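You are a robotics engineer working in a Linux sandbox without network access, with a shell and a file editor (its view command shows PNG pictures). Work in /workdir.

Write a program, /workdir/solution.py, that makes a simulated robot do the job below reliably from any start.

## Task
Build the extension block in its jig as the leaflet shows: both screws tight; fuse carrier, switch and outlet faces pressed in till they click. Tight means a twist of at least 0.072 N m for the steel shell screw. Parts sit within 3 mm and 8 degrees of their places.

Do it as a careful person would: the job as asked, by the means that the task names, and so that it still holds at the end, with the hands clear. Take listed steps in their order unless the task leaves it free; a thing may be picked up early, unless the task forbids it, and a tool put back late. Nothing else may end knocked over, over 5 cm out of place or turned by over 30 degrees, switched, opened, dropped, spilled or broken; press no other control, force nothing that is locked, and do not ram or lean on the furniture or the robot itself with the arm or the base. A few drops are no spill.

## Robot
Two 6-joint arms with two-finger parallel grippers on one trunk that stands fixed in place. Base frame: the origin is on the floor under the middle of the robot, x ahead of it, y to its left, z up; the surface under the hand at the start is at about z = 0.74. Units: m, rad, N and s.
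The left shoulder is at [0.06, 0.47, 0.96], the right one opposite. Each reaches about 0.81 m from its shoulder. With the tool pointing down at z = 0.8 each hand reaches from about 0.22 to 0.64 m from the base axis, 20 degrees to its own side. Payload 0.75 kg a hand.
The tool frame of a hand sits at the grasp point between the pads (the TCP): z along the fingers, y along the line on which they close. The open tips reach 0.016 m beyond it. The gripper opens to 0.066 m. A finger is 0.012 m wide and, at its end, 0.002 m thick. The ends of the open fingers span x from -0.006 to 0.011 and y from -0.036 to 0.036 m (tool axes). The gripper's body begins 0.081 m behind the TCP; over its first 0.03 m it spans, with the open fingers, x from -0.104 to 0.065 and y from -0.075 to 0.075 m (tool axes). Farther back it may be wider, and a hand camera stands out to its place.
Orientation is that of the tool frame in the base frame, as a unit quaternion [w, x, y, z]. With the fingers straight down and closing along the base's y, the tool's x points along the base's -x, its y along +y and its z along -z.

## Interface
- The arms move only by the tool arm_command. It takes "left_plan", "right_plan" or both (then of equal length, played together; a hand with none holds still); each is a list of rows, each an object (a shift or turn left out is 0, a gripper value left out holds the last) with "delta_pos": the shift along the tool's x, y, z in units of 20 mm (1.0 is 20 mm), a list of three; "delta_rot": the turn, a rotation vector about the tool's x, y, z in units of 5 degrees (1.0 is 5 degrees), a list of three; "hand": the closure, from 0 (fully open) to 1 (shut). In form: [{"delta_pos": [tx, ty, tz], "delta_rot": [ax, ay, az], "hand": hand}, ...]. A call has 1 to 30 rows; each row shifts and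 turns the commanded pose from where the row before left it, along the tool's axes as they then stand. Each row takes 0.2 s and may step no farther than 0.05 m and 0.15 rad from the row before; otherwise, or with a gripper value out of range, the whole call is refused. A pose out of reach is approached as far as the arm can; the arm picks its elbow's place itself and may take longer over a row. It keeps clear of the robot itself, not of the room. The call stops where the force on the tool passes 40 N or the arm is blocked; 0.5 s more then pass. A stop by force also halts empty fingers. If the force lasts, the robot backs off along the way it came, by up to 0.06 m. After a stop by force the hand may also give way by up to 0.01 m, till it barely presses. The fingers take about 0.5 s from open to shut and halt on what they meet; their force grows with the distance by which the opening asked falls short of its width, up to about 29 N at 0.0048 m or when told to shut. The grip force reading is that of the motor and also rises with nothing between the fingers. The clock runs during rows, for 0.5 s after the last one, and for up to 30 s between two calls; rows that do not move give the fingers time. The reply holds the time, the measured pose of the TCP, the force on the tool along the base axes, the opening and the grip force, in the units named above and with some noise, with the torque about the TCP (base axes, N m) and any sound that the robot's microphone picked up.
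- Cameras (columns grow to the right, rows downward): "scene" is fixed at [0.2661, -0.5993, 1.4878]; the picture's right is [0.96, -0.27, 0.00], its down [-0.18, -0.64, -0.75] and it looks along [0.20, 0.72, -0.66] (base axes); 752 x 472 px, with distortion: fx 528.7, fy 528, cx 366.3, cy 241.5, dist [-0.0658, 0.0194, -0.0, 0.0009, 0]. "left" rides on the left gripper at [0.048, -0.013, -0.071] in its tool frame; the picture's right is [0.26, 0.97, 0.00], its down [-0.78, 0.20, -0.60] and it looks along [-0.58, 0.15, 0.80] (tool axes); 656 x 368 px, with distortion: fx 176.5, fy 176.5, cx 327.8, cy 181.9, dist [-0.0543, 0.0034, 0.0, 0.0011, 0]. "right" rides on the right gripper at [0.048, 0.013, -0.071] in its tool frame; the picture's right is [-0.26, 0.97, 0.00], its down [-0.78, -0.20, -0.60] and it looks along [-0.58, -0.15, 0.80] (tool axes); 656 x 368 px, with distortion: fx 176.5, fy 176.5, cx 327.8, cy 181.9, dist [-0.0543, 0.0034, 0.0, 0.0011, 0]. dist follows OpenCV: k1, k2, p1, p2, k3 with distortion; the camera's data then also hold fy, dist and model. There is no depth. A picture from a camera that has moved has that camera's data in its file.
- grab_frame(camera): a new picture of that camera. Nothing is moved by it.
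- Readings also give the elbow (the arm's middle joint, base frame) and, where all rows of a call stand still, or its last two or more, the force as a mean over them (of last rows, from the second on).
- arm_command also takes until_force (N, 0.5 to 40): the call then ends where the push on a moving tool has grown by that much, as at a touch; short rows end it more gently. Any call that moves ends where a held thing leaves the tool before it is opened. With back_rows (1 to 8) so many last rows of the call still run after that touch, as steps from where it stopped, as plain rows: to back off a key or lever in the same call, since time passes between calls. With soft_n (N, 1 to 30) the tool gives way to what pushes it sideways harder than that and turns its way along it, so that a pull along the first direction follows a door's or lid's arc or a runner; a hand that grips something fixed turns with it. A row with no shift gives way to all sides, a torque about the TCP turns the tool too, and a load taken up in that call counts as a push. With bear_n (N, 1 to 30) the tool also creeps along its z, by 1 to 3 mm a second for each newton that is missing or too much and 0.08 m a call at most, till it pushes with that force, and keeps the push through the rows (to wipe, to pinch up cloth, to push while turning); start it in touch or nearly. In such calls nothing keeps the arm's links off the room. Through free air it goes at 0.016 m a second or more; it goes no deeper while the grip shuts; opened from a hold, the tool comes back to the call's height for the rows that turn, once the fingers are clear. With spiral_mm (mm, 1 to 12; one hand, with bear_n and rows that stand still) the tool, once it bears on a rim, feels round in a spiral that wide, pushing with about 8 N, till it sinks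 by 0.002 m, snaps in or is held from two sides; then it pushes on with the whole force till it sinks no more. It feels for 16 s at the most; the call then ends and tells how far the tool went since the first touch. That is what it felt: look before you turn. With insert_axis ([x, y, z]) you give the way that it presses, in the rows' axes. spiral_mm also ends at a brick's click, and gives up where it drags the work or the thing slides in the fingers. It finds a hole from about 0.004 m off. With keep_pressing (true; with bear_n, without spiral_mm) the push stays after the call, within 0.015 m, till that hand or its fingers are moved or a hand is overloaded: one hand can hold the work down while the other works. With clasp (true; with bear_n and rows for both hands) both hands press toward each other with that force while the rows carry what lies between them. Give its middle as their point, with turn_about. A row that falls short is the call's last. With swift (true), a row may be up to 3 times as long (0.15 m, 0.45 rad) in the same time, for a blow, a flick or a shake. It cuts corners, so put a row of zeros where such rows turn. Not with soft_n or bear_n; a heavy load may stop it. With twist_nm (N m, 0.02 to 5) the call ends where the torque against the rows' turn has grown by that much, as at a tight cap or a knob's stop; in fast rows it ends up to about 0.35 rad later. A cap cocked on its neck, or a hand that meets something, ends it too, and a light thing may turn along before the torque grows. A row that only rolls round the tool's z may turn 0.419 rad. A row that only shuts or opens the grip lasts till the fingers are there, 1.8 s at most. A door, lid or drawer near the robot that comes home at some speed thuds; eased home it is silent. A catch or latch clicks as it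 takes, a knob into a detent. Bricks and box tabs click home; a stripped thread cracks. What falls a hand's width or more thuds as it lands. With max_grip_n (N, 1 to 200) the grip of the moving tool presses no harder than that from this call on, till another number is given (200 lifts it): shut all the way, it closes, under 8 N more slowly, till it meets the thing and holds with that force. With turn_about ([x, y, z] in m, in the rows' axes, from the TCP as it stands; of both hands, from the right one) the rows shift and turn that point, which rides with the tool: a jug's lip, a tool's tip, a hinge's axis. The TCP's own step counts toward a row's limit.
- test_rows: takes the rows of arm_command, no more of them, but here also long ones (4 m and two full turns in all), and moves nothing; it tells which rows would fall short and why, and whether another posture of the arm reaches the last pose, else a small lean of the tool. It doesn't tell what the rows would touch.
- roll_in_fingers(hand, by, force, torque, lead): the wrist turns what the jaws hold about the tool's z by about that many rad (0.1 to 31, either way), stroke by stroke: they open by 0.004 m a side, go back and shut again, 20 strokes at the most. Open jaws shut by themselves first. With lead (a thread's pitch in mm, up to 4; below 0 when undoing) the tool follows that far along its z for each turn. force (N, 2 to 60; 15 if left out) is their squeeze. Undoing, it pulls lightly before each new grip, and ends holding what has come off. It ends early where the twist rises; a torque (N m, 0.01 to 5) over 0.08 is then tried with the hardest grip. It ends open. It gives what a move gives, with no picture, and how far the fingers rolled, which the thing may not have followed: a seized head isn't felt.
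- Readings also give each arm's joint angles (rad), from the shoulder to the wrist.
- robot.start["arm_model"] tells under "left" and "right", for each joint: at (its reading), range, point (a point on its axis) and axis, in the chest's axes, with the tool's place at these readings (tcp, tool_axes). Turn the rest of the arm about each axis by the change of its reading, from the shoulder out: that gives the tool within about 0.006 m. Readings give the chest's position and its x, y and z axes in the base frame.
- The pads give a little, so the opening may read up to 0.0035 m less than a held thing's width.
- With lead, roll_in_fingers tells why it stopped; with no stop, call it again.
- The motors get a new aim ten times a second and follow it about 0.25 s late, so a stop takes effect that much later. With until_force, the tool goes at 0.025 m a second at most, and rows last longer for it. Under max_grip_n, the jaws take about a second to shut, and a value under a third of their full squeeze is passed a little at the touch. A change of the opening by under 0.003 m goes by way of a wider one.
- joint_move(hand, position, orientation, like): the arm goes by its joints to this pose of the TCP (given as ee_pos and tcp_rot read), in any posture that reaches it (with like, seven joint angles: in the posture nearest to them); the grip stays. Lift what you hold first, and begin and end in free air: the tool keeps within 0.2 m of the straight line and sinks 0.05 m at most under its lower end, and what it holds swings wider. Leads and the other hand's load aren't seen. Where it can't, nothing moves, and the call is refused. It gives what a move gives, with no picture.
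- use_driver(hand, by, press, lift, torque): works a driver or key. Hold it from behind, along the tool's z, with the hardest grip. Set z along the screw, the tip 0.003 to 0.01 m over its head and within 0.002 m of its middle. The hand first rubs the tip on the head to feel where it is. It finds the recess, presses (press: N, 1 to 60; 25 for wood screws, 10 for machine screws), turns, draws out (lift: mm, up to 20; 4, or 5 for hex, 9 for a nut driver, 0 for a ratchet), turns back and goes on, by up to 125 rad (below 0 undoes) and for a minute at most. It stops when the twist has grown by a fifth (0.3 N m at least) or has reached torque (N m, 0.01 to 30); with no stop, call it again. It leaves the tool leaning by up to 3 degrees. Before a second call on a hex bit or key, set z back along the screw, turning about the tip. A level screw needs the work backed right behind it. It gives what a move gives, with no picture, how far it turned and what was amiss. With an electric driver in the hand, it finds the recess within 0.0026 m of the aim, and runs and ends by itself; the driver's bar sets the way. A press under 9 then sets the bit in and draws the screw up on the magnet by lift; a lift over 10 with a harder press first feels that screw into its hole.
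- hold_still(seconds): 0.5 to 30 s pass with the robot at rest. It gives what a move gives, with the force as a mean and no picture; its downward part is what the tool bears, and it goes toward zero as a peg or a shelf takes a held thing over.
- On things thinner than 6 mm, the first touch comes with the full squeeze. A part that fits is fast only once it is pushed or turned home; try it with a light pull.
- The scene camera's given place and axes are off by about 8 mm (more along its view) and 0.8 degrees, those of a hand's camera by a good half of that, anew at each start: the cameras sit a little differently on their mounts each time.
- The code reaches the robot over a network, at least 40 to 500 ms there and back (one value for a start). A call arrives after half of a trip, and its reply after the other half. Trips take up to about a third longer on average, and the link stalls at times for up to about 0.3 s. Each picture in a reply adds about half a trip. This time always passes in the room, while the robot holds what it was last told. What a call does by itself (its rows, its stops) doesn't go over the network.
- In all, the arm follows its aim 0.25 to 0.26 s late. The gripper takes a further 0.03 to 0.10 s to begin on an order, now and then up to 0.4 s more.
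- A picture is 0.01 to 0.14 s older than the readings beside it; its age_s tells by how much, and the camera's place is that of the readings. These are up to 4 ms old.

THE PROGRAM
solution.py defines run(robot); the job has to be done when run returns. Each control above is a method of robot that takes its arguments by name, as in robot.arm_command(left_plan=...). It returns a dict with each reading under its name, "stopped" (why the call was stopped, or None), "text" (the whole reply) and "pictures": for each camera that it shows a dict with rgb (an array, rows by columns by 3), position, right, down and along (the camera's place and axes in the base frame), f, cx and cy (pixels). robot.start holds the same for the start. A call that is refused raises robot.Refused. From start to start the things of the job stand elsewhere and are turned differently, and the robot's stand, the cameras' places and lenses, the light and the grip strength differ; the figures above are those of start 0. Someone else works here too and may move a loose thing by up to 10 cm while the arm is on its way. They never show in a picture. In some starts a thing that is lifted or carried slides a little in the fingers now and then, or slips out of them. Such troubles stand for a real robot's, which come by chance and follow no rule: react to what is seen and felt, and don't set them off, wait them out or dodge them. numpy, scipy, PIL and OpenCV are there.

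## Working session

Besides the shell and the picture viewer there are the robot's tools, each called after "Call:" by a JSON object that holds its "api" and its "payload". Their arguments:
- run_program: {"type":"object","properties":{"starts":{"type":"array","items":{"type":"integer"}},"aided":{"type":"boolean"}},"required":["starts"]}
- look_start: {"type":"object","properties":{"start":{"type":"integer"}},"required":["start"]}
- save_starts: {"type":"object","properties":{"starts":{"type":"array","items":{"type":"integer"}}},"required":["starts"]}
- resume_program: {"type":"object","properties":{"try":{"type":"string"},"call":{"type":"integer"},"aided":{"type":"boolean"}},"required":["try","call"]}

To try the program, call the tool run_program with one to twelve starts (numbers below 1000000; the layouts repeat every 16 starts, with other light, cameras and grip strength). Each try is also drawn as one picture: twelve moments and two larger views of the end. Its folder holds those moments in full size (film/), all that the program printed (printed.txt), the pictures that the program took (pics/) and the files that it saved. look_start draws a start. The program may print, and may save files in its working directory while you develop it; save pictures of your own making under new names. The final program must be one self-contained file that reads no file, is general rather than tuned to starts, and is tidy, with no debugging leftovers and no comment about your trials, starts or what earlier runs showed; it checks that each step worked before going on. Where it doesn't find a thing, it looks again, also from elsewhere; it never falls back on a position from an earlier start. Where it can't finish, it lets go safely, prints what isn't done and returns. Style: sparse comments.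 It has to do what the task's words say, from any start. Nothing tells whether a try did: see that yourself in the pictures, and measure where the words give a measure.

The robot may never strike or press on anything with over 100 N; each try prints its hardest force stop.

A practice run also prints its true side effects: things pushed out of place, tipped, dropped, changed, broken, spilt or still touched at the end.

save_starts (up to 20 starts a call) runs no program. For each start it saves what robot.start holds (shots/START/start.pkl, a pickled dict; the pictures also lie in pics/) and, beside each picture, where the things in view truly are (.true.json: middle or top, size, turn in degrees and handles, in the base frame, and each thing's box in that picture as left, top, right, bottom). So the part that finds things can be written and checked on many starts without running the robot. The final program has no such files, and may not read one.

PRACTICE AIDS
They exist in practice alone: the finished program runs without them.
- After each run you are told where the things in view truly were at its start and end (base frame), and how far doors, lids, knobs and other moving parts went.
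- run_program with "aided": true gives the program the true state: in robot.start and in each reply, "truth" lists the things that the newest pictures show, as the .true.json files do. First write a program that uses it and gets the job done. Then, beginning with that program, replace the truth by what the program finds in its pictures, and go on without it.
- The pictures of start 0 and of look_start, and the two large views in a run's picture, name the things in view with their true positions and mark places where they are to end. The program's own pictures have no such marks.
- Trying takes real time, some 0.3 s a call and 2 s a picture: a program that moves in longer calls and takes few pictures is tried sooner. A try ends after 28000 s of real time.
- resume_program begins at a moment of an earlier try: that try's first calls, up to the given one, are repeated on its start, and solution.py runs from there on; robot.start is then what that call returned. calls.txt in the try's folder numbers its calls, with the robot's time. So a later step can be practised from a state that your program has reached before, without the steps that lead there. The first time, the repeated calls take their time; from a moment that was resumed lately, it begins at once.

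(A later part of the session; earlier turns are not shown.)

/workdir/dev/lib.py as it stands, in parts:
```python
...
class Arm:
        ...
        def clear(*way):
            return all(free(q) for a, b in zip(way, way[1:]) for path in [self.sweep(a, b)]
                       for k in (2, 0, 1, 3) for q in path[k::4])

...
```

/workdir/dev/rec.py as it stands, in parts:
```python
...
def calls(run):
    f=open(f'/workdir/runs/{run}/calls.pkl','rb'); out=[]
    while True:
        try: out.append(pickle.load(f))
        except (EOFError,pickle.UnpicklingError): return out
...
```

```bash
cd /workdir/dev; cat > t1.py <<'EOF'
import re,sys,numpy as np
from rec import *
rows=[]
for s in (0,5,9,10,14):
    run=f'020_start{s}'; C=calls(run)
    last=None
    for l in open(f'/workdir/runs/{run}/log.txt'):
        m=re.match(r'\[(\d+) (\d+)s c\d+\]   turn (\S+) (\S+) w (\S+) tq (\S+) .*yaw (\S+) tilt \d+ z \[(\d+)',l)
        if 'straddle' in l: last=None; print('--',s)
        if not m: continue
        n=int(m[1]); side='left' if 'left_plan' in C[n][1] else 'right'
        a,b=C[n][2],C[n+1][2]
        if 'twist_nm' in C[n+1][1]: last=int(m[7]); continue
        yaw=int(m[7]); d=(last-yaw)%360 if last is not None else -1; last=yaw
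        dq=b[side+'_joint angles'][6]-a[side+'_joint angles'][6]
        print(n,m[3],m[4],'w',m[5],'dyaw',d,'z',m[8],'tq',a[side+'_torque'][2],b[side+'_torque'][2],'dq %.1f'%(dq*1e3),a['stopped'] and 'STOP')
        rows.append((d,a[side+'_torque'][2],b[side+'_torque'][2],dq))
R=np.array(rows)
for name,sel in ('free',(R[:,0]>190)&(R[:,0]<230)),('tight',(R[:,0]>=0)&(R[:,0]<5)|(R[:,0]>355)):
    print(name,sel.sum(),R[sel].mean(0),R[sel].std(0))
print(C[n][2]['text'])
print({k:v for k,v in C[n][2].items() if k not in('text','truth')})
EOF
python3 t1.py > /tmp/t1.txt; head -52 /tmp/t1.txt; tail -n 32 /tmp/t1.txt | cut -c1-900
```

```text
-- 0
743 0.08 1.8 w 7.9 dyaw -1 z 18 tq 0.11 0.05 dq -9.0 None
748 0.08 1.8 w 7.9 dyaw 206 z 18 tq 0.09 0.03 dq 0.0 None
757 0.08 1.8 w 7.9 dyaw 46 z 17 tq 0.15 0.12 dq -12.0 None
763 0.08 1.8 w 8.0 dyaw 207 z 17 tq 0.07 0.01 dq -1.0 None
769 0.08 1.8 w 8.0 dyaw 207 z 16 tq 0.18 0.09 dq -11.0 None
774 0.08 1.8 w 7.8 dyaw 206 z 16 tq 0.15 0.05 dq -2.0 None
779 0.08 1.8 w 7.9 dyaw 206 z 16 tq 0.18 0.09 dq -10.0 None
784 0.08 1.8 w 7.7 dyaw 204 z 15 tq 0.11 0.05 dq -4.0 None
790 0.08 1.8 w 8.1 dyaw 205 z 15 tq 0.09 0.0 dq -2.0 None
795 0.08 0.36 w 8.1 dyaw 122 z 14 tq -0.09 0.07 dq 0.0 STOP
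802 0.08 1.8 w 7.7 dyaw 205 z 14 tq 0.15 0.04 dq -9.0 None
807 0.08 1.8 w 7.5 dyaw 11 z 14 tq 0.2 0.07 dq -10.0 None
813 0.08 1.8 w 7.5 dyaw 6 z 14 tq 0.18 0.05 dq -13.0 None
818 0.08 1.8 w 7.6 dyaw 1 z 14 tq 0.16 -0.04 dq -2.0 None
823 0.08 1.8 w 7.7 dyaw 2 z 14 tq 0.08 0.01 dq -2.0 None
830 0.08 1.8 w 7.6 dyaw 1 z 14 tq 0.11 0.06 dq 0.0 None
839 0.08 1.8 w 7.4 dyaw 1 z 14 tq 0.21 0.06 dq -14.0 None
845 0.04 -0.1 w 7.1 dyaw 0 z 14 tq -0.11 -0.01 dq 0.0 STOP
849 0.06 0.3 w 7.8 dyaw 1 z 14 tq 0.12 0.08 dq -7.0 None
854 0.07 0.3 w 7.7 dyaw 0 z 14 tq 0.06 -0.01 dq 0.0 None
859 0.08 0.3 w 7.9 dyaw 2 z 14 tq 0.23 0.12 dq -19.0 None
864 0.09 0.3 w 7.4 dyaw 1 z 14 tq 0.16 0.12 dq -2.0 None
868 0.1 0.3 w 7.2 dyaw 0 z 14 tq 0.12 0.15 dq -4.0 None
873 0.11 0.3 w 7.3 dyaw 1 z 14 tq 0.1 0.0 dq -11.0 None
-- 0
897 0.08 1.8 w 7.9 dyaw -1 z 19 tq 0.14 0.08 dq 3.0 None
903 0.08 1.8 w 7.9 dyaw 205 z 18 tq 0.12 0.04 dq 6.0 None
913 0.08 1.8 w 8.1 dyaw 45 z 17 tq 0.15 0.05 dq 8.0 None
919 0.08 1.8 w 7.9 dyaw 204 z 17 tq 0.12 -0.06 dq 12.0 None
924 0.08 1.8 w 8.0 dyaw 206 z 16 tq 0.11 -0.03 dq 3.0 None
930 0.08 1.8 w 8.0 dyaw 206 z 16 tq 0.12 0.09 dq 9.0 None
937 0.08 1.8 w 7.6 dyaw 207 z 16 tq 0.04 -0.05 dq 5.0 None
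943 0.08 0.28 w 7.7 dyaw 120 z 15 tq -0.06 0.02 dq -4.0 STOP
951 0.08 1.8 w 7.9 dyaw 207 z 15 tq 0.13 0.08 dq 7.0 None
956 0.08 1.8 w 7.7 dyaw 205 z 14 tq 0.11 0.02 dq 3.0 None
961 0.08 0.37 w 7.4 dyaw 126 z 14 tq -0.06 0.05 dq -2.0 STOP
965 0.08 1.8 w 7.2 dyaw 78 z 14 tq 0.21 0.03 dq 5.0 None
970 0.08 1.8 w 7.4 dyaw 2 z 14 tq 0.22 0.07 dq 7.0 None
979 0.08 1.8 w 7.6 dyaw 1 z 14 tq 0.16 0.11 dq 8.0 None
984 0.08 1.8 w 7.4 dyaw 2 z 14 tq 0.17 0.07 dq 0.0 None
989 0.08 1.8 w 7.9 dyaw 2 z 14 tq 0.13 0.16 dq 5.0 None
998 0.08 1.8 w 7.4 dyaw 3 z 14 tq 0.15 0.03 dq 0.0 None
1002 0.04 0.3 w 7.4 dyaw 1 z 14 tq 0.1 0.1 dq 0.0 None
1009 0.06 -0.16 w 7.6 dyaw 0 z 14 tq -0.08 -0.06 dq -4.0 STOP
1014 0.07 0.3 w 7.5 dyaw 1 z 14 tq 0.12 0.08 dq 5.0 None
1018 0.08 0.3 w 7.9 dyaw 0 z 14 tq 0.08 0.1 dq 3.0 None
1022 0.09 0.3 w 7.2 dyaw 1 z 14 tq 0.11 0.04 dq 1.0 None
1026 0.1 0.3 w 7.3 dyaw 0 z 14 tq 0.18 0.07 dq 7.0 None
1030 0.11 0.3 w 7.3 dyaw 1 z 14 tq 0.13 0.08 dq 2.0 None
-- 5
551 0.08 1.8 w 7.8 dyaw -1 z 18 tq 0.1 0.03 dq -2.0 None
749 0.08 1.8 w 7.3 dyaw 1 z 14 tq 0.18 0.02 dq 3.0 None
754 0.08 1.8 w 7.1 dyaw 1 z 14 tq 0.24 0.12 dq 10.0 None
758 0.04 0.3 w 7.4 dyaw 1 z 14 tq 0.19 0.11 dq 10.0 None
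762 0.06 0.3 w 7.0 dyaw 1 z 14 tq 0.17 0.1 dq 4.0 None
766 0.07 0.3 w 7.5 dyaw 0 z 14 tq 0.18 0.06 dq 8.0 None
770 0.08 0.3 w 7.7 dyaw 1 z 14 tq 0.19 0.1 dq 3.0 None
775 0.09 0.3 w 7.4 dyaw 1 z 14 tq 0.22 0.12 dq 14.0 None
779 0.1 0.3 w 7.4 dyaw 1 z 14 tq 0.19 0.06 dq 7.0 None
785 0.11 0.3 w 7.4 dyaw 0 z 16 tq 0.16 0.09 dq 3.0 None
free 70 [2.05742857e+02 1.07285714e-01 6.04285714e-02 7.85714286e-04] [1.14249994 0.03545304 0.04580816 0.00646726]
tight 131 [9.11450382e+00 1.44045802e-01 7.21374046e-02 1.64122137e-03] [5.35710474e+01 8.29308424e-02 4.70991748e-02 6.45722118e-03]
time: 1894.5
left_ee_pos: [0.2819, 0.4722, 1.0909]
left_tcp_rot: [0.039, -0.038, 0.998, -0.005]
left_ft_force: [0.9, 0.4, 0.1]
left_torque: [-0.01, -0.02, -0.03]
left_gripper_width: 0.016
left_grip_force: 0.2
left_joint angles: [-0.016, -0.499, 0.0, 1.943, 0.007, 1.62, 0.061]
left_elbow: [-0.0305, 0.4681, 1.2535]
right_ee_pos: [0.4268, -0.0296, 0.802]
right_tcp_rot: [0.023, -0.245, 0.969, 0.017]
right_ft_force: [3.1, 3.5, -2.6]
right_torque: [0.18, -0.17, 0.16]
right_gripper_width: 0.0074
right_grip_force: 32.9
right_joint angles: [0.876, 0.929, 0.0, 0.949, 0.002, 1.206, 0.379]
right_elbow: [0.2381, -0.2594, 1.0912]
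right joints allow a turn about the tool's z of: [2.618, -3.316]
chest position: [-0.0001, 0.0, 0.9599]
chest axes: [[1.0, 0.0, -0.0001], [0.0, 1.0, 0.0], [0.0001, 0.0, 1.0]]
{'stopped': None, 'time': 1894.5, 'left_ee_pos': [0.2819, 0.4722, 1.0909], 'left_tcp_rot': [0.039, -0.038, 0.998, -0.005], 'left_ft_force': [0.9, 0.4, 0.1], 'left_torque': [-0.01, -0.02, -0.03], 'left_gripper_width': 0.016, 'left_grip_force': 0.2, 'left_joint angles': [-0.016, -0.499, 0.0, 1.943, 0.007, 1.62, 0.061], 'left_elbow': [-0.0305, 0.4681, 1.2535], 'right_ee_pos': [0.4268, -0.0296, 0.802], 'right_tcp_rot': [0.023, -0.245, 0.969, 0.017], 'right_ft_force': [3.1, 3.5, -2.6], 'right_torque': [0.18, -0.17, 0.16], 'right_gripper_width': 0.0074, 'right_grip_force': 32.9, 'right_joint angles': [0.876, 0.929, 0.0, 0.949, 0.002, 1.206, 0.379], 'right_elbow': [0.2381, -0.2594, 1.0912], "right joints allow a turn about the tool's z of": [2.618, -3.316], 'chest position': [-0.0001, 0.0, 0.9599], 'chest axes': [[1.0, 0.0, -0.0001], [0.0, 1.0, 0.0], [0.0001, 0.0, 1.0]], 'pictures': {}}
```

```bash
cd /workdir/runs; grep -l "roll_in_fingers\|use_driver" */calls.txt; for f in $(grep -l "roll_in_fingers" */calls.txt); do d=$(dirname $f); echo == $d; grep -h -i -E "rolled|twist" $d/log.txt $d/printed.txt 2>/dev/null | cut -c1-330 | head -24; done; ls /workdir /workdir/dev
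```

```text
010_start4/calls.txt
010_start5/calls.txt
016_start5/calls.txt
== 010_start4
[584 1270s c112]    >> roll_in_fingers the twist at the wrist rose to the torque asked for fingers rolled: 0.192 strokes: 2 stopped: the twist at the wrist rose to the torque asked for
[584 1270s c112] rolled 3 [   2.4   -1.3    4.6   13.7    2.  -856.5] true [  33. -152.   10.] yaw 165 tilt 0 z [0.752, 0.772]
[585 1338s c112]    >> roll_in_fingers  fingers rolled: 0.524 strokes: 3
[585 1338s c112] rolled 6 [    1.8    -2.9    -0.1    46.9    54.3 -2246.1] true [  33. -151.   10.] yaw 165 tilt 0 z [0.752, 0.772]
[586 1401s c112]    >> roll_in_fingers the force on the tool changed by as much as was asked; the commanded pose is now the measured one stopped: the force on the tool changed by as much as was asked; the commanded pose is now the measured one fingers rolled: 0.035 strokes: 2
[586 1401s c112] rolled 12 [   -1.3    -6.5     2.2    50.1    61.7 -2259. ] true [  30. -153.   10.] yaw 164 tilt 0 z [0.752, 0.772]
[587 1449s c112]    >> roll_in_fingers the arm has no room for the strokes fingers rolled: 0.052 strokes: 3 stopped: the arm has no room for the strokes
[587 1449s c112] rolled 25 [    1.4    -1.9     0.4    55.5    66.9 -2250.4] true [  33. -151.   10.] yaw 165 tilt 0 z [0.752, 0.772]
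[653 1632s c151]    >> roll_in_fingers the jaws are shut, and hold nothing fingers rolled: 0.0 strokes: 0 stopped: the jaws are shut, and hold nothing
[653 1632s c151] rolled 3 [-0.8  0.  -3.9  1.1 -1.5 -4.6] true [-544. -101.    3.] yaw -13 tilt 81 z [0.748, 0.762]
[654 1634s c151]    >> roll_in_fingers the jaws are shut, and hold nothing fingers rolled: 0.0 strokes: 0 stopped: the jaws are shut, and hold nothing
[654 1634s c151] rolled 6 [-0.6 -0.3 -4.2  1.1  1.3 -4.6] true [-544. -101.    3.] yaw -13 tilt 81 z [0.748, 0.762]
[655 1637s c151]    >> roll_in_fingers the jaws are shut, and hold nothing fingers rolled: 0.0 strokes: 0 stopped: the jaws are shut, and hold nothing
[655 1637s c151] rolled 12 [-0.6 -0.4 -4.5  1.1  1.3 -4.6] true [-544. -101.    3.] yaw -13 tilt 81 z [0.748, 0.762]
[656 1639s c151]    >> roll_in_fingers the jaws are shut, and hold nothing fingers rolled: 0.0 strokes: 0 stopped: the jaws are shut, and hold nothing
[656 1639s c151] rolled 25 [-0.7 -0.8 -4.7 -0.3 -0.1 -4.6] true [-544. -101.    3.] yaw -13 tilt 81 z [0.748, 0.762]
== 010_start5
[535 1186s c121]    >> roll_in_fingers the jaws are shut, and hold nothing fingers rolled: 0.0 strokes: 0 stopped: the jaws are shut, and hold nothing
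[535 1186s c121] rolled 3 [-3.7  4.4 12.9 14.7 18.2  4.8] true [-142.  -70.   10.] yaw 0 tilt 0 z [0.752, 0.772]
[536 1188s c121]    >> roll_in_fingers the jaws are shut, and hold nothing fingers rolled: 0.0 strokes: 0 stopped: the jaws are shut, and hold nothing
[536 1188s c121] rolled 6 [-3.6  4.4 12.9 14.7 18.2  4.8] true [-142.  -70.   10.] yaw 0 tilt 0 z [0.752, 0.772]
[537 1191s c121]    >> roll_in_fingers the jaws are shut, and hold nothing fingers rolled: 0.0 strokes: 0 stopped: the jaws are shut, and hold nothing
[537 1191s c121] rolled 12 [-3.6  4.4 12.9 16.2 19.6  4.9] true [-142.  -70.   10.] yaw 0 tilt 0 z [0.752, 0.772]
[538 1193s c121]    >> roll_in_fingers the jaws are shut, and hold nothing fingers rolled: 0.0 strokes: 0 stopped: the jaws are shut, and hold nothing
[538 1193s c121] rolled 25 [-3.5  4.4 12.9 16.2 19.6  4.9] true [-142.  -70.   10.] yaw 0 tilt 0 z [0.752, 0.772]
[601 1358s c158]    >> roll_in_fingers the jaws are shut, and hold nothing fingers rolled: 0.0 strokes: 0 stopped: the jaws are shut, and hold nothing
[601 1358s c158] rolled 3 [-3.6  1.9 17.2  9.6  5.4 -1.2] true [ -15. -105.    3.] yaw 225 tilt 81 z [0.748, 0.762]
[602 1361s c158]    >> roll_in_fingers the jaws are shut, and hold nothing fingers rolled: 0.0 strokes: 0 stopped: the jaws are shut, and hold nothing
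[602 1361s c158] rolled 6 [-3.6  1.8 17.2  8.3  3.9 -1.2] true [ -15. -105.    3.] yaw 225 tilt 81 z [0.748, 0.762]
[603 1363s c158]    >> roll_in_fingers the jaws are shut, and hold nothing fingers rolled: 0.0 strokes: 0 stopped: the jaws are shut, and hold nothing
[603 1363s c158] rolled 12 [-3.7  1.7 17.2  8.3  3.9 -1.1] true [ -15. -105.    3.] yaw 225 tilt 81 z [0.748, 0.762]
[604 1366s c158]    >> roll_in_fingers the jaws are shut, and hold nothing fingers rolled: 0.0 strokes: 0 stopped: the jaws are shut, and hold nothing
[604 1366s c158] rolled 25 [-3.8  1.6 17.2  8.3  4.  -1.1] true [ -15. -105.    3.] yaw 225 tilt 81 z [0.748, 0.762]
== 016_start5
[500 2311s c47]    >> roll_in_fingers the twist at the wrist rose to the torque asked for fingers rolled: 1.222 strokes: 2 stopped: the twist at the wrist rose to the torque asked for
[500 2311s c47] rolled 3 23s [   -0.9    -1.5    -0.3     0.9   -10.4 -1780.5] 0.04 true [-100.   -1.   29.] yaw -82 tilt 0 z [19, 39]
[502 2374s c47]    >> roll_in_fingers it has come off its thread and is still held heard: pop fingers rolled: 0.279 strokes: 2 stopped: it has come off its thread and is still held
[502 2374s c47] rolled 6 63s [    1.2    -3.7    -3.     25.2    13.  -3003.9] 0.01 true [-100.   -0.   29.] yaw 246 tilt 0 z [19, 39]
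[504 2387s c48]    >> roll_in_fingers the grip shut on nothing fingers rolled: 0.0 strokes: 0 stopped: the grip shut on nothing
[504 2387s c48] rolled 12 13s [    3.6    -6.5    -2.3    54.2     3.5 -3016.4] 0.0 true [-100.   -0.   29.] yaw 249 tilt 0 z [19, 39]
[520 2448s c49]    >> roll_in_fingers it has come off its thread and is still held heard: pop fingers rolled: 2.217 strokes: 5 stopped: it has come off its thread and is still held
[520 2448s c49] rolled 3 35s [   -0.4    -1.7    -2.6    -5.6    28.5 -3003.6] 0.01 true [79.  1. 28.] yaw 73 tilt 0 z [18, 38]
[522 2508s c49]    >> roll_in_fingers the grip shut on nothing fingers rolled: 0.017 strokes: 1 stopped: the grip shut on nothing
[522 2508s c49] rolled 6 60s [   -3.7     3.9    -1.3   -30.4    44.  -2946.4] 0.02 true [79.  1. 28.] yaw 67 tilt 0 z [18, 38]
/workdir:
dev
pics
runs
shots
solution.py
src
src_019
src_old_010
src_old_014
src_old_015
src_old_017
src_old_018
start0
v

/workdir/dev:
C25.pkl
S7_0.pkl
S7_11.pkl
S7_2.pkl
S7_3.pkl
S7_7.pkl
S7_9.pkl
S8_0.pkl
S8_11.pkl
S8_2.pkl
S8_3.pkl
S8_9.pkl
V1.pkl
V_005_start13.pkl
V_005_start14.pkl
V_005_start2.pkl
V_006_start9.pkl
__pycache__
a1.py
a2.py
a3.py
a4.py
a5.py
a6.py
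a7.py
a8.py
a9.py
aid.py
aimlog.py
ba.py
build.py
c1.py
c2.py
c3.py
c4.py
cam.py
cl.py
crop.py
cs.py
d1.py
d2.py
d4.py
d5.py
d6.py
d7.py
d8.py
data
dbg.py
dry.py
dryall.sh
e1.py
e2.py
e3.py
e4.py
e5.py
e6.py
e7.py
e8.py
ed.py
exp1.py
exp10.py
exp2.py
exp3.py
exp4.py
exp5.py
exp6.py
exp7.py
exp8.py
exp9.py
f1.py
f2.py
f3.py
f4.py
fitlib.py
g1.py
g2.py
g3.py
g4.py
g5.py
g6.py
h1.py
h2.py
h3.py
h4.py
h5.py
h6.py
h7.py
h8.py
j1.py
j2.py
k1.py
k2.py
k3.py
k4.py
k5.py
k6.py
k7.py
kin.py
lay.py
lib.py
m1.py
m2.py
m3.py
m4.py
m5.py
m6.py
mkclose.py
mkdata.py
mkposes.py
models.py
mont.py
o1.txt
o2.txt
qlog.py
rec.py
s1.py
sc.py
show.py
t1.py
t2.py
t3.py
t4.out
t4.py
v1.py
z.py
zz.py
```

```bash
cd /workdir/dev; cat > t2.py <<'EOF'
import re,sys,numpy as np
from rec import *
from scipy.spatial.transform import Rotation as Ro
def tz(r,side):
    q=r[side+'_tcp_rot']; R=Ro.from_quat(np.roll(q,-1)).as_matrix(); return np.array(r[side+'_torque'])@R[:,2]
for s in (0,5,9,10,14):
    run=f'020_start{s}'; C=calls(run)
    last=None; G={}
    def flush():
        if G: print(s,side,{k:(len(v),round(float(np.mean(v)),3),round(float(np.std(v)),3)) for k,v in G.items()})
        G.clear()
    prev=''; yaws=[]
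    for l in open(f'/workdir/runs/{run}/log.txt'):
        m=re.match(r'\[(\d+) (\d+)s c\d+\]   turn (\S+) (\S+) w (\S+) tq (\S+) (\S+) .*yaw (\S+) tilt \d+ z \[(\d+)',l)
        if 'TIGHT' in l: flush(); print('    ',yaws); yaws=[]; last=None
        g=re.match(r'\[(\d+) .*regrip',l)
        if g and 'regrip' not in prev and last is not None:
            n=int(g[1]); side='left' if 'left_plan' in C[n][1] else 'right'; G.setdefault('back',[]).append(tz(C[n][2],side))
        prev=l
        if not m: continue
        n=int(m[1]); side='left' if 'left_plan' in C[n][1] else 'right'
        a=C[n][2]
        yaw=int(m[8]); d=(last-yaw+10)%360-10 if last is not None else -99; last=yaw; yaws.append(str(d)+('S' if a['stopped'] else ''))
        if a['stopped']: continue
        if d>35: G.setdefault('free',[]).append(tz(a,side))
        elif -5<d<5: G.setdefault('tight',[]).append(tz(a,side)); G.setdefault('grip',[]).append(float(m[7]))
EOF
python3 t2.py | tr -d "'"
```

```text
0 left {back: (23, 0.068, 0.038), free: (13, -0.114, 0.042), tight: (10, -0.135, 0.052), grip: (10, 29.03, 0.307)}
     [-99, 206, 40, 40, 40, 40, 46, 207, 207, 206, 206, 204, 205, 122S, 205, 11, 6, 1, 2, 1, 1, 0S, 1, 0, 2, 1, 0, 1]
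0 right {back: (23, 0.057, 0.043), free: (13, -0.11, 0.046), tight: (11, -0.142, 0.05), grip: (11, 29.036, 0.253)}
     [-99, 205, 40, 40, 40, 40, 45, 204, 206, 206, 207, 120S, 207, 205, 126S, 78, 2, 1, 2, 2, 3, 1, 0S, 1, 0, 1, 0, 1]
5 left {back: (23, 0.102, 0.049), free: (14, -0.104, 0.042), tight: (12, -0.21, 0.043), grip: (12, 32.933, 0.317)}
     [-99, 206, 40, 41, 39, 40, 47, 206, 205, 204, 206, 207, 207, 205, 130, 2, -1S, 2, 1, 0, 1, 1, 1, 0, 0, 1, 0, 0]
5 right {back: (23, 0.096, 0.043), free: (14, -0.127, 0.027), tight: (12, -0.192, 0.035), grip: (12, 32.842, 0.359)}
     [-99, 205, 41, 39, 40, 40, 46, 205, 207, 206, 208, 207, 205, 209, 118, 2, 1S, 2, 2, 1, 2, 0, 1, 1, 3, 0, 0, 4]
9 left {back: (23, 0.083, 0.039), free: (13, -0.111, 0.037), tight: (11, -0.142, 0.044), grip: (11, 28.964, 0.197)}
     [-99, 207, 41, 40, 40, 40, 45, 206, 204, 206, 206, 207, 205, 206, 105S, 19, 1, 1, 2, 1, 1, 0S, 0, 2, 1, 0, 0, 0]
9 right {back: (23, 0.084, 0.043), free: (14, -0.1, 0.026), tight: (12, -0.171, 0.029), grip: (12, 29.1, 0.308)}
     [-99, 205, 41, 40, 40, 40, 46, 207, 206, 205, 205, 206, 204, 207, 117, 3, 1, 2, 2, 0, 2, -1S, 1, 1, 1, 0, 1, 0]
10 right {back: (23, 0.064, 0.029), free: (14, -0.094, 0.036), tight: (12, -0.125, 0.032), grip: (12, 27.8, 0.283)}
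     [-99, 207, 40, 40, 40, 40, 46, 206, 205, 205, 205, 204, 207, 205, 120, 2, 1, 2, 1, 1, 1, 1, 0, 0, 1, 0, 0, 1S]
10 right {back: (23, 0.085, 0.024), tight: (27, -0.163, 0.036), grip: (27, 28.089, 0.311)}
     [-99, 2, -1, 0, 1, 1, -1, 1, 1, 0, 1, 1, 0, 1, 1, 1, 1, 0, 0, 1, 0, 1, 0, 0, 0, 1, 0, 0]
14 left {back: (23, 0.047, 0.059), free: (13, -0.091, 0.039), tight: (7, -0.1, 0.04), grip: (7, 33.129, 0.255)}
     [-99, 207, 41, 40, 40, 40, 46, 133S, 204, 207, 206, 203, 204, 206, 126S, 124, 5, 5, 12, 1S, 0, 1S, 0, 1, 0, 1, 0, 1]
14 right {back: (23, 0.063, 0.032), free: (12, -0.108, 0.043), tight: (12, -0.191, 0.022), grip: (12, 32.983, 0.264)}
     [-99, 205, 4S, 4S, 113, 40, 46, 207, 207, 206, 204, 205, 205, 206, 118, 5, 2, 2, 2, 1, 1, 1, 1, 0, 1, 1, 1, 0]
```

```bash
cd /workdir; cd runs; for s in 2 3 14 10 11; do echo == $s; grep -E "CHECKPOINT (stock|near)|TROUBLE|SKIPPED|SEATED|DONE|TIGHT|END|stopped|thud|pop" 020_start$s/log.txt | grep -v "torque grew" | cut -c1-140; done
```

```text
== 2
[77 248s c112] CHECKPOINT stock
[135 350s c117] TROUBLE the screw is not held as it should be
[285 656s c141] CHECKPOINT near
[323 719s c143] SEATED contact strip true [-39.  10.  12.] yaw 180 tilt 0 z [3, 22] False
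[324 719s c143] DONE contact strip true [-39.  10.  12.] yaw 180 tilt 0 z [3, 22] 0.94 0.41 0.58 [ 0.6  0.3  0.5 -0.1  3.7 -2.7]
[358 772s c144] SEATED contact strip true [-37. -10.  12.] yaw 180 tilt 0 z [3, 22] False
[359 772s c145] DONE contact strip true [-37. -10.  12.] yaw 180 tilt 0 z [3, 22] 1.0 0.44 0.63 [ 0.4  0.5  0.6 -0.9  2.8  2.7]
[411 850s c147] TROUBLE the switch does not click
[420 871s c147]    >> arm_command stopped in row 8 (left hand): the force on the tool passed its limit at 40 N (the readings are from after 
[438 891s c148] TROUBLE the switch is not held as it should be
[495 1064s c205]    >> arm_command  heard: thud, thud, thud stops so far: 1, the hardest at 40 N
[498 1066s c205] TROUBLE the switch is not where it was
[561 1251s c254] SKIPPED fit switch Skip() 
[647 1396s c258] TROUBLE the fuse carrier does not go in
[745 1565s c265] TROUBLE the fuse carrier does not go in
[764 1608s c266] SKIPPED fit fuse carrier Skip() 
[844 1758s c270] TROUBLE the cord sleeve does not go in
[942 1918s c274] TROUBLE the cord sleeve does not go in
[968 1949s c275] SKIPPED fit cord sleeve Skip() 
[1014 2008s c278] TROUBLE the upper shell found no rim
[1041 2038s c282] TROUBLE no way to grip the upper shell
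[1047 2051s c286] TROUBLE no way to grip the upper shell
[1127 2258s c358] TROUBLE no way to grip the upper shell
[1142 2321s c364] TROUBLE no way to grip the upper shell
[1160 2364s c377] TROUBLE no way to grip the upper shell
[1186 2437s c393] SKIPPED fit upper shell Skip() 
[1343 2810s c468] END 11 [ 0.   0.2  0.   0.   0.  -0.7]
== 3
[53 160s c97] CHECKPOINT stock
[83 231s c104] TROUBLE the outlet face is not where it was
[113 310s c115]    >> arm_command stopped in row 6 (right hand): the force on the tool passed its limit at 40 N (the readings are from after
[114 313s c115]    >> arm_command stopped in row 15 (right hand): the force on the tool passed its limit at 40 N (the readings are from afte
[115 314s c115] TROUBLE the fuse carrier is not held as it should be
[269 598s c139] CHECKPOINT near
[301 646s c141] SEATED contact strip true [-38.  20.  12.] yaw 0 tilt 27 z [2, 21] False
[302 646s c141] DONE contact strip true [-38.  20.  12.] yaw 0 tilt 27 z [2, 21] 0.09 0.21 -0.35 [ 1.3  0.8  0.1 -2.3  3.7  1.6]
[311 678s c149] TROUBLE the contact strip is not in its seat
[377 794s c158] SEATED contact strip true [-38.   9.  12.] yaw 180 tilt 6 z [3, 22] False
[378 794s c158] DONE contact strip true [-38.   9.  12.] yaw 180 tilt 6 z [3, 22] 0.87 0.42 0.46 [ -0.8   0.3   0.4   0.  -10.7  -3.5]
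[378 794s c159] TROUBLE no way to grip the contact strip
[392 834s c170] TROUBLE no way to grip the contact strip
[399 854s c177] TROUBLE no way to grip the contact strip
[448 1003s c201] TROUBLE no way to grip the contact strip
[467 1062s c223] TROUBLE no way to grip the contact strip
[480 1102s c235] TROUBLE no way to grip the contact strip
[506 1171s c246] TROUBLE no way to grip the contact strip
[527 1229s c264] TROUBLE no way to grip the contact strip
[560 1330s c295] SKIPPED fit contact strip Trouble('the contact strip could not be put in') 
[564 1343s c297] TROUBLE the planned grip does not suit the switch
[571 1364s c300] TROUBLE the switch is not where it was
[721 1625s c324] TROUBLE the switch does not go in
[768 1738s c336] SKIPPED fit switch Skip() 
[770 1743s c337]    >> arm_command  heard: pop stops so far: 2, the hardest at 40 N
[888 1937s c343] TROUBLE the fuse carrier does not go in
[933 1989s c345] TROUBLE the fuse carrier found no rim
[990 2057s c348] SKIPPED fit fuse carrier Skip() 
[1085 2213s c353] TROUBLE the cord sleeve does not go in
[1185 2370s c358] TROUBLE the cord sleeve does not go in
[1210 2402s c359] SKIPPED fit cord sleeve Skip() 
[1253 2455s c362] TROUBLE the upper shell found no rim
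[1292 2505s c365] TROUBLE the upper shell found no rim
[1335 2558s c369] TROUBLE the upper shell found no rim
[1426 2824s c457] SKIPPED fit upper shell Skip() 
[1692 3596s c693] TROUBLE the board could not be taken hold of
[1735 3665s c696] TROUBLE the board could not be taken hold of
[1778 3736s c698] TROUBLE the board could not be taken hold of
[1821 3807s c700] TROUBLE the board could not be taken hold of
[1864 3878s c702] TROUBLE the board could not be taken hold of
[1867 3890s c703] END 12 [-186.8   -3.     0.     0.     0.    -1.5]
== 14
[34 92s c60] CHECKPOINT stock
[184 421s c73] CHECKPOINT near
[218 483s c75] SEATED contact strip true [-38.  10.  12.] yaw 180 tilt 0 z [3, 22] False
[219 483s c76] DONE contact strip true [-38.  10.  12.] yaw 180 tilt 0 z [3, 22] 0.92 0.45 0.51 [ 1.   0.5  0.5 -0.  -1.3 -6.9]
[259 554s c78] SEATED contact strip true [-38.  -9.  12.] yaw 180 tilt 0 z [3, 22] False
[260 554s c78] DONE contact strip true [-38.  -9.  12.] yaw 180 tilt 0 z [3, 22] 0.99 0.52 0.51 [ 0.2  0.9  0.6 -2.2  1.9 10.3]
[296 620s c80] SEATED switch true [56.  0. 19.] yaw -1 tilt 0 z [3, 35] True
[331 688s c83] SEATED fuse carrier true [28. -0. 18.] yaw 179 tilt 0 z [3, 33] True
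[364 741s c85] SEATED cord sleeve true [105.   0.  13.] yaw -1 tilt 0 z [3, 23] False
[365 741s c85] DONE cord sleeve true [105.   0.  13.] yaw -1 tilt 0 z [3, 23] 1.11 0.53 0.65 [ 0.2 -0.1  0.8  1.3 -1.8  2.4]
[413 824s c88]    >> arm_command  heard: pop
[421 837s c88] SEATED upper shell true [ 1. -1. 23.] yaw 0 tilt 0 z [16, 30] False
[422 837s c89] DONE upper shell true [ 1. -1. 23.] yaw 0 tilt 0 z [16, 30] 1.25 0.7 0.61 [-0.   0.1 -0.  -1.2  3.6 -0.2]
[458 897s c90] SEATED screw true [-100.    1.   29.] yaw 141 tilt 0 z [19, 39] False
[459 897s c90] DONE screw true [-100.    1.   29.] yaw 141 tilt 0 z [19, 39] 0.76 0.22 0.53 [ 0.6 -0.1 -0.2  0.2 -0.  -0.1]
[495 957s c92] SEATED screw true [79. -0. 29.] yaw 13 tilt 0 z [19, 39] False
[496 957s c92] DONE screw true [79. -0. 29.] yaw 13 tilt 0 z [19, 39] 1.08 0.54 0.52 [ 0.3  0.1 -0.4  0.7  0.3 -0. ]
[512 993s c93]    >> arm_command  heard: pop
[643 1427s c95] TIGHT 0 true [-100.    0.   24.] yaw 42 tilt 0 z [14, 34]
[794 1909s c99] TIGHT 0 true [79.  0. 24.] yaw -21 tilt 0 z [14, 34]
[865 2043s c102] TROUBLE the outlet face does not go in
[874 2064s c103]    >> arm_command stopped in row 1 (left hand): the force on the tool passed its limit at 40 N (the readings are from after
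[883 2075s c104] TROUBLE the outlet face is not where it was
[895 2104s c106] TROUBLE the outlet face is not where it was
[953 2275s c152] TROUBLE the outlet face is not held as it should be
[995 2412s c193] SKIPPED fit outlet face Skip() 
[1004 2431s c194] TROUBLE the outlet face is not held as it should be
[1086 2645s c250] TROUBLE the outlet face found no rim
[1105 2681s c251] TROUBLE the outlet face is not where it was
[1193 2922s c304] TROUBLE the outlet face found no rim
[1198 2938s c304] SKIPPED fit outlet face Skip() 
[1216 2963s c305] TROUBLE the outlet face is not where it was
[1258 3082s c327]    >> arm_command stopped in row 9 (left hand): the force on the tool passed its limit at 40 N (the readings are from afte
[1259 3085s c327]    >> arm_command stopped in row 14 (left hand): the force on the tool passed its limit at 40 N (the readings are from aft
[1268 3099s c327] TROUBLE the outlet face is not where it was
[1328 3268s c376] TROUBLE the outlet face is not where it was
[1413 3539s c469] SKIPPED fit outlet face Skip() 
[1484 3693s c476] END 3 [ -0.4  -0.7   0.    0.    0.  -10.6]
== 10
[99 347s c128] CHECKPOINT stock
[133 420s c134] TROUBLE the cord sleeve is not held as it should be
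[319 826s c158] CHECKPOINT near
[363 904s c160] SEATED contact strip true [-38.   9.  12.] yaw 180 tilt 0 z [3, 22] False
[364 904s c160] DONE contact strip true [-38.   9.  12.] yaw 180 tilt 0 z [3, 22] 1.18 0.6 0.65 [ 0.6  1.2  0.6 -1.  -0.1  0.7]
[424 1012s c162] SEATED contact strip true [-37.  -9.  12.] yaw 180 tilt 0 z [3, 22] False
[425 1012s c162] DONE contact strip true [-37.  -9.  12.] yaw 180 tilt 0 z [3, 22] 1.11 0.56 0.62 [0.1 0.6 0.6 0.7 0.  3.4]
[463 1082s c165] SEATED switch true [56. -0. 19.] yaw 0 tilt 0 z [3, 35] True
[548 1286s c177] SEATED fuse carrier true [28. -0. 18.] yaw 180 tilt 0 z [3, 33] True
[557 1302s c178] TROUBLE the cord sleeve is not held as it should be
[603 1401s c186] SEATED cord sleeve true [106.  -0.  13.] yaw 1 tilt 0 z [3, 23] False
[604 1401s c186] DONE cord sleeve true [106.  -0.  13.] yaw 1 tilt 0 z [3, 23] 1.12 0.54 0.66 [-0.1 -0.1 -0.4  0.5 -0.5  6.3]
[609 1417s c187] TROUBLE the upper shell is not where it was
[647 1489s c190] SEATED upper shell true [ 1. -0. 23.] yaw 1 tilt 0 z [16, 30] False
[648 1489s c190] DONE upper shell true [ 1. -0. 23.] yaw 1 tilt 0 z [16, 30] 1.18 0.79 0.38 [-0.  -0.   0.1  0.2  3.7  0.1]
[712 1614s c192]    >> arm_command  heard: pop
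[716 1622s c192]    >> arm_command  heard: pop
[720 1628s c192] SEATED screw true [-127.   -4.    7.] yaw -77 tilt 104 z [-1, 15] False
[721 1628s c193] DONE screw true [-127.   -4.    7.] yaw -77 tilt 104 z [-1, 15] 0.55 0.18 0.3 [-0.2 -0.1 -0.   0.2 -0.3 -0.2]
[734 1664s c199] TROUBLE the screw is not in its seat
[855 2011s c248] SKIPPED fit screw Skip() 
[875 2046s c249] TROUBLE the screw is not where it was
[944 2239s c272] TROUBLE the screw is not where it was
[1032 2450s c304] SEATED screw true [79. -0. 29.] yaw 165 tilt 0 z [19, 39] False
[1033 2450s c304] DONE screw true [79. -0. 29.] yaw 165 tilt 0 z [19, 39] 1.0 0.47 0.5 [ 0.4  1.  -0.4 -0.5  0.1 -0.2]
[1033 2450s c304] SKIPPED tighten screw StopIteration() Traceback (most recent call last):
[1180 2949s c308]    >> arm_command stopped in row 13 (right hand): the held thing left the tool; the commanded pose is now the measured one
[1193 2969s c308] TIGHT 0 true [79. -1. 24.] yaw 140 tilt 0 z [14, 34]
[1193 2969s c308] TROUBLE the screw is not tight
[1194 2969s c308] DONE screw true [79. -1. 24.] yaw 140 tilt 0 z [14, 34] 0.88 0.42 0.42 [-1.  -1.2 -0.7  1.  -1.   0.2]
[1336 3434s c312] TIGHT 0 true [79.  0. 24.] yaw 127 tilt 0 z [14, 34]
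[1373 3498s c314]    >> arm_command  heard: pop
[1381 3512s c314] SEATED outlet face true [-72.   1.  30.] yaw 180 tilt 0 z [24, 36] True
[1411 3559s c316]    >> arm_command  heard: pop
[1427 3592s c316]    >> arm_command  heard: pop
[1435 3606s c317] SEATED outlet face true [-38.  -0.  30.] yaw 0 tilt 0 z [24, 36] True
[1440 3626s c322] TROUBLE the outlet face is not where it was
[1519 3778s c329] SEATED outlet face true [-4. -0. 30.] yaw 0 tilt 0 z [24, 36] True
[1594 3948s c335] END 2 [-1.3 -4.3  0.   0.   0.  -8.6]
== 11
[40 130s c67] CHECKPOINT stock
[45 150s c72] TROUBLE the outlet face is not where it was
[220 498s c106] CHECKPOINT near
[260 567s c108] SEATED contact strip true [-39.   9.  12.] yaw 180 tilt 0 z [3, 22] False
[261 567s c109] DONE contact strip true [-39.   9.  12.] yaw 180 tilt 0 z [3, 22] 1.14 0.57 0.64 [ 0.5  0.4  0.5  2.6 -2.4  0.7]
[272 590s c109]    >> arm_command stopped in row 6 (left hand): the held thing left the tool; the commanded pose is now the measured one sto
[272 590s c109] TROUBLE the contact strip is not held as it should be
[316 667s c117] SEATED contact strip true [-39. -10.  12.] yaw 1 tilt 0 z [3, 22] False
[317 667s c118] DONE contact strip true [-39. -10.  12.] yaw 1 tilt 0 z [3, 22] 1.17 0.61 0.62 [-0.2  1.5  0.4  1.2  5.3  4.8]
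[353 732s c120] SEATED switch true [56.  1. 19.] yaw 0 tilt 0 z [3, 35] True
[387 788s c122] SEATED fuse carrier true [28. -0. 18.] yaw 180 tilt 0 z [3, 33] True
[471 941s c128] SEATED cord sleeve true [105.   1.  13.] yaw 0 tilt 0 z [3, 23] False
[472 941s c128] DONE cord sleeve true [105.   1.  13.] yaw 0 tilt 0 z [3, 23] 0.96 0.5 0.49 [ 0.6  1.   0.5  0.2 -0.7 -4.4]
[481 956s c129] TROUBLE the planned grip does not suit the upper shell
[486 964s c131] TROUBLE the planned grip does not suit the upper shell
[492 977s c132] TROUBLE the planned grip does not suit the upper shell
[544 1142s c162] TROUBLE no way to grip the upper shell
[553 1172s c166] TROUBLE no way to grip the upper shell
[564 1202s c169] TROUBLE the planned grip does not suit the upper shell
[584 1250s c175] TROUBLE no way to grip the upper shell
[590 1268s c179] TROUBLE no way to grip the upper shell
[596 1285s c181] SKIPPED fit upper shell Trouble('the upper shell could not be put in') 
[726 1549s c195] END 8 [ 0.   0.3  0.   0.   0.  -8.7]
```

```bash
cd /workdir/runs; awk -F'[][ ]' '$2>=372 && $2<=440' 020_start2/log.txt | cut -c1-200
```

```text
[372 789s c145]    look 0.42 572 [ 0.1  1.1 -0.2 -3.8  5.5  3.5]
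[372 789s c145] CHECKPOINT carried
[375 794s c145]    peck [1.6, 2.0, 11.0, 0.0] -> [1.8, 1.9, 9.3, -0.1] miss [0.2, -0.1, 0.0, -0.1] -902.97 true z 10 c [2, 2, 11] t 0
[376 796s c145]    peck [1.6, 2.0, 9.0, 0.0] -> [4.1, 4.5, 4.2, -0.3] miss [2.2, 1.9, -3.2, -0.4] -903.17 true z 5 c [4, 5, 6] t 1
[377 798s c145]    peck [1.6, 2.0, 7.0, 0.0] -> [2.1, 1.0, 6.3, 0.2] miss [2.5, 1.3, -3.2, -0.2] -903.1 true z 7 c [2, 1, 8] t 1
[386 805s c146]    felt [-2.3 -1.9 -0.5 -1.4 -2.7 -2.1 -2.5  0.  -0.1]
[386 805s c146]    landed [-0.2, -0.6, -7.1, 0.2] true z -6 c [-1, -1, -5] t 1
[387 805s c146]    look 0.42 585 [ 0.1 -0.2  0.2 -1.1 -0.  -1.2]
[387 805s c146]   held switch 0.78 [ 1.9 -0.  -6.9 -0.  -1.2  0. ] err [ 1. -0.  5.] tilt 1/0 yaw 90/90.0
[387 805s c146]   on rim [-1.4, -0.7, 0.3, 0.1] true z -7 c [-1, 0, -5] t 0
[388 808s c146]    peck [-0.5, -0.3, -4.0, 0.0] -> [-1.5, -0.1, -0.7, -0.1] miss [1.8, 1.4, -3.2, -0.3] -904.14 true z -7 c [0, 0, -6] t 0
[389 810s c146]    peck [-0.3, -0.3, -4.0, 0.0] -> [-1.6, -0.1, -0.6, -0.1] miss [0.9, 1.6, -3.2, -0.3] -904.43 true z -7 c [0, 0, -6] t 0
[390 813s c146]    peck [-0.3, -0.3, -4.0, -0.0] -> [-1.6, 0.1, -0.6, -0.2] miss [0.0, 1.9, -3.2, -0.5] -905.25 true z -7 c [0, 0, -6] t 0
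[391 815s c146]    peck [-0.3, -0.3, -4.0, 0.1] -> [-1.1, 0.2, -0.3, 0.1] miss [-0.6, 2.3, -3.2, -0.4] -907.51 true z -7 c [0, 0, -6] t 1
[392 818s c146]    peck [-0.3, -0.4, -4.0, -0.1] -> [-0.6, 1.0, -0.5, -0.2] miss [-0.8, 3.2, -3.2, -0.5] -907.07 true z -7 c [0, 0, -6] t 1
[393 820s c146]    peck [-0.3, -0.4, -4.0, -0.0] -> [-1.5, -0.4, 0.0, 0.1] miss [-1.7, 3.2, -3.2, -0.4] -908.7 true z -7 c [0, 0, -5] t 1
[394 822s c146]    peck [-0.2, -0.4, -4.0, -0.0] -> [-0.6, -3.5, 4.7, 0.0] miss [-1.9, 1.1, -3.2, -0.3] -904.68 true z -2 c [0, 0, -1] t 2
[395 824s c146]    peck [2.1, -2.6, 11.0, 0.0] -> [2.5, 0.4, 8.6, -0.7] miss [0.3, 2.4, 0.0, -0.5] -904.93 true z 2 c [0, -1, 3] t 1
[396 827s c146]    peck [2.1, -2.6, 9.0, 0.0] -> [3.3, -3.1, 4.8, 0.4] miss [1.3, 2.0, -3.2, -0.2] -904.9 true z -2 c [0, 1, -1] t 2
[397 829s c146]    peck [2.1, -2.6, 7.0, 0.0] -> [2.6, -1.9, 6.0, -0.4] miss [1.7, 2.5, -3.2, -0.5] -904.6 true z -1 c [-1, 0, 0] t 1
[399 831s c146]    felt [-0.9 -0.2]
[399 831s c146]    landed [2.1, -2.5, 4.9, -0.4] true z -2 c [0, 1, -1] t 1
[400 831s c146]    look 0.38 658 [ -2.2  -3.   -5.5 -14.5   9.6   5.2]
[400 831s c147]   held switch 0.76 [ 2.5  0.  -0.7 -0.  -3.3  0. ] err [ 1. -4.  2.] tilt 4/1 yaw 90/89.0
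[400 831s c147]   on rim [-3.5, -0.1, 0.6, -0.1] true z -2 c [0, 0, -1] t 1
[401 833s c147]    peck [-0.2, -0.3, -4.0, 0.0] -> [-1.3, -1.9, -0.1, 0.4] miss [0.9, 1.4, -3.2, -0.2] -905.08 true z -3 c [0, 0, -1] t 3
[402 836s c147]    peck [-0.2, -0.3, -4.0, 0.0] -> [-0.4, 0.3, -0.1, -0.2] miss [0.8, 1.8, -3.2, -0.4] -904.63 true z -3 c [0, 0, -1] t 3
[403 838s c147]    peck [-0.1, -0.4, -4.0, 0.1] -> [0.6, 0.4, -0.1, 0.2] miss [1.2, 2.3, -3.2, -0.3] -904.42 true z -3 c [0, 0, -1] t 3
[404 840s c147]    peck [-0.1, -0.4, -4.0, -0.1] -> [-0.6, -1.1, -0.2, -0.2] miss [0.8, 1.8, -3.2, -0.4] -904.4 true z -3 c [-1, 1, -2] t 3
[405 843s c147]    peck [-0.1, -0.4, -4.0, -0.1] -> [1.7, 2.5, -2.1, -0.0] miss [2.0, 3.8, -3.2, -0.3] -905.55 true z -5 c [0, 0, -3] t 3
[405 843s c147] IN switch [1.7, 2.5, -2.1, -0.0] true z -5 c [0, 0, -3] t 3
[406 844s c147]    press 4 [1.6, 2.1, -2.2, 0.1] true z -5 c [0, 0, -4] t 3 False
[407 845s c147]    press 6 [1.5, 1.9, -2.5, -0.1] true z -5 c [0, 0, -4] t 2 False
[408 846s c147]    press 8 [1.5, 1.9, -2.5, -0.1] true z -5 c [0, 0, -4] t 2 False
[409 848s c147]    press 11 [1.6, 1.8, -2.7, 0.0] true z -6 c [0, 0, -4] t 2 False
[410 849s c147]    press 14 [1.5, 1.6, -2.8, 0.0] true z -6 c [0, 0, -4] t 2 False
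[411 850s c147]    press 18 [1.6, 1.6, -3.0, 0.0] true z -6 c [0, 0, -4] t 2 False
[411 850s c147] TROUBLE the switch does not click
[417 867s c147]    look 0.61 182 [-0.  -0.7 -0.2  0.   0.3  0.9]
[420 871s c147]    >> arm_command stopped in row 8 (left hand): the force on the tool passed its limit at 40 N (the readings are from after the stop); the commanded pose is now the measured one heard:
[421 872s c147]    >> arm_command  stops so far: 1, the hardest at 40 N
[422 873s c147]    >> arm_command  stops so far: 1, the hardest at 40 N
[422 873s c147]    felt [-0.2 -0.2]
[422 873s c147] set down switch [-165.  -105.    -0.2] [  3.4  -1.5  16.8 -10.4 -10.4   7.7] 7
[423 874s c147]    >> arm_command  stops so far: 1, the hardest at 40 N
[424 876s c147]    >> arm_command  stops so far: 1, the hardest at 40 N
[425 878s c147]    >> arm_command  stops so far: 1, the hardest at 40 N
[425 878s c147]    err [ 105. -219.  -15.] tilt 0/1 yaw 91/-90.0
[425 878s c147] plan switch 0.16
[425 878s c147] pick switch left cost 0.16 0.03 tilt 7.5 q [-0.854  0.466  1.948  0.118  0.829  0.64 ]
[426 879s c147]    >> arm_command  stops so far: 1, the hardest at 40 N
[427 880s c147]    >> joint_move  stops so far: 1, the hardest at 40 N
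[428 881s c147]    >> arm_command  stops so far: 1, the hardest at 40 N
[429 881s c147]    look 0.44 412 [ 0.4 -0.5  0.  -0.5  1.3  0.7]
[429 881s c148]   refit switch 1.19 0.39 0.55 [-0.4 -7.9  0.   0.3  0.3  6.8] err [ 106. -211.  -15.] tilt 0/1 yaw 91/-90.0
[430 882s c148]    >> arm_command  stops so far: 1, the hardest at 40 N
[431 883s c148]    >> joint_move  stops so far: 1, the hardest at 40 N
[432 884s c148]    >> arm_command  stops so far: 1, the hardest at 40 N
[433 884s c148]    look 0.44 386 [ 0.8 -0.7  0.1  0.6  3.5  0.6]
[433 884s c148]   refit switch 1.19 0.39 0.55 [ 0.6  0.8  0.1  0.9 -0.1  6.9] err [ 105. -211.  -15.] tilt 0/1 yaw 92/-90.0
[434 886s c148]    >> arm_command  stops so far: 1, the hardest at 40 N
[435 887s c148]    >> arm_command  stops so far: 1, the hardest at 40 N
[436 888s c148]    >> arm_command  stops so far: 1, the hardest at 40 N
[437 889s c148]    >> arm_command  stops so far: 1, the hardest at 40 N
[437 889s c148]   at [ 1.4 -1.2  3.1 -7.6 -8.4 -0.1]
[438 891s c148]    >> arm_command  stops so far: 1, the hardest at 40 N
[438 891s c148]   width 30.9 [  1.2  -1.2   1.5 -10.3  -6.    7.2]
[438 891s c148] TROUBLE the switch is not held as it should be
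[439 892s c148]    >> arm_command  stops so far: 1, the hardest at 40 N
[440 893s c148]    >> arm_command  stops so far: 1, the hardest at 40 N
[440 893s c148]    felt [ 0.  -0.1]
```

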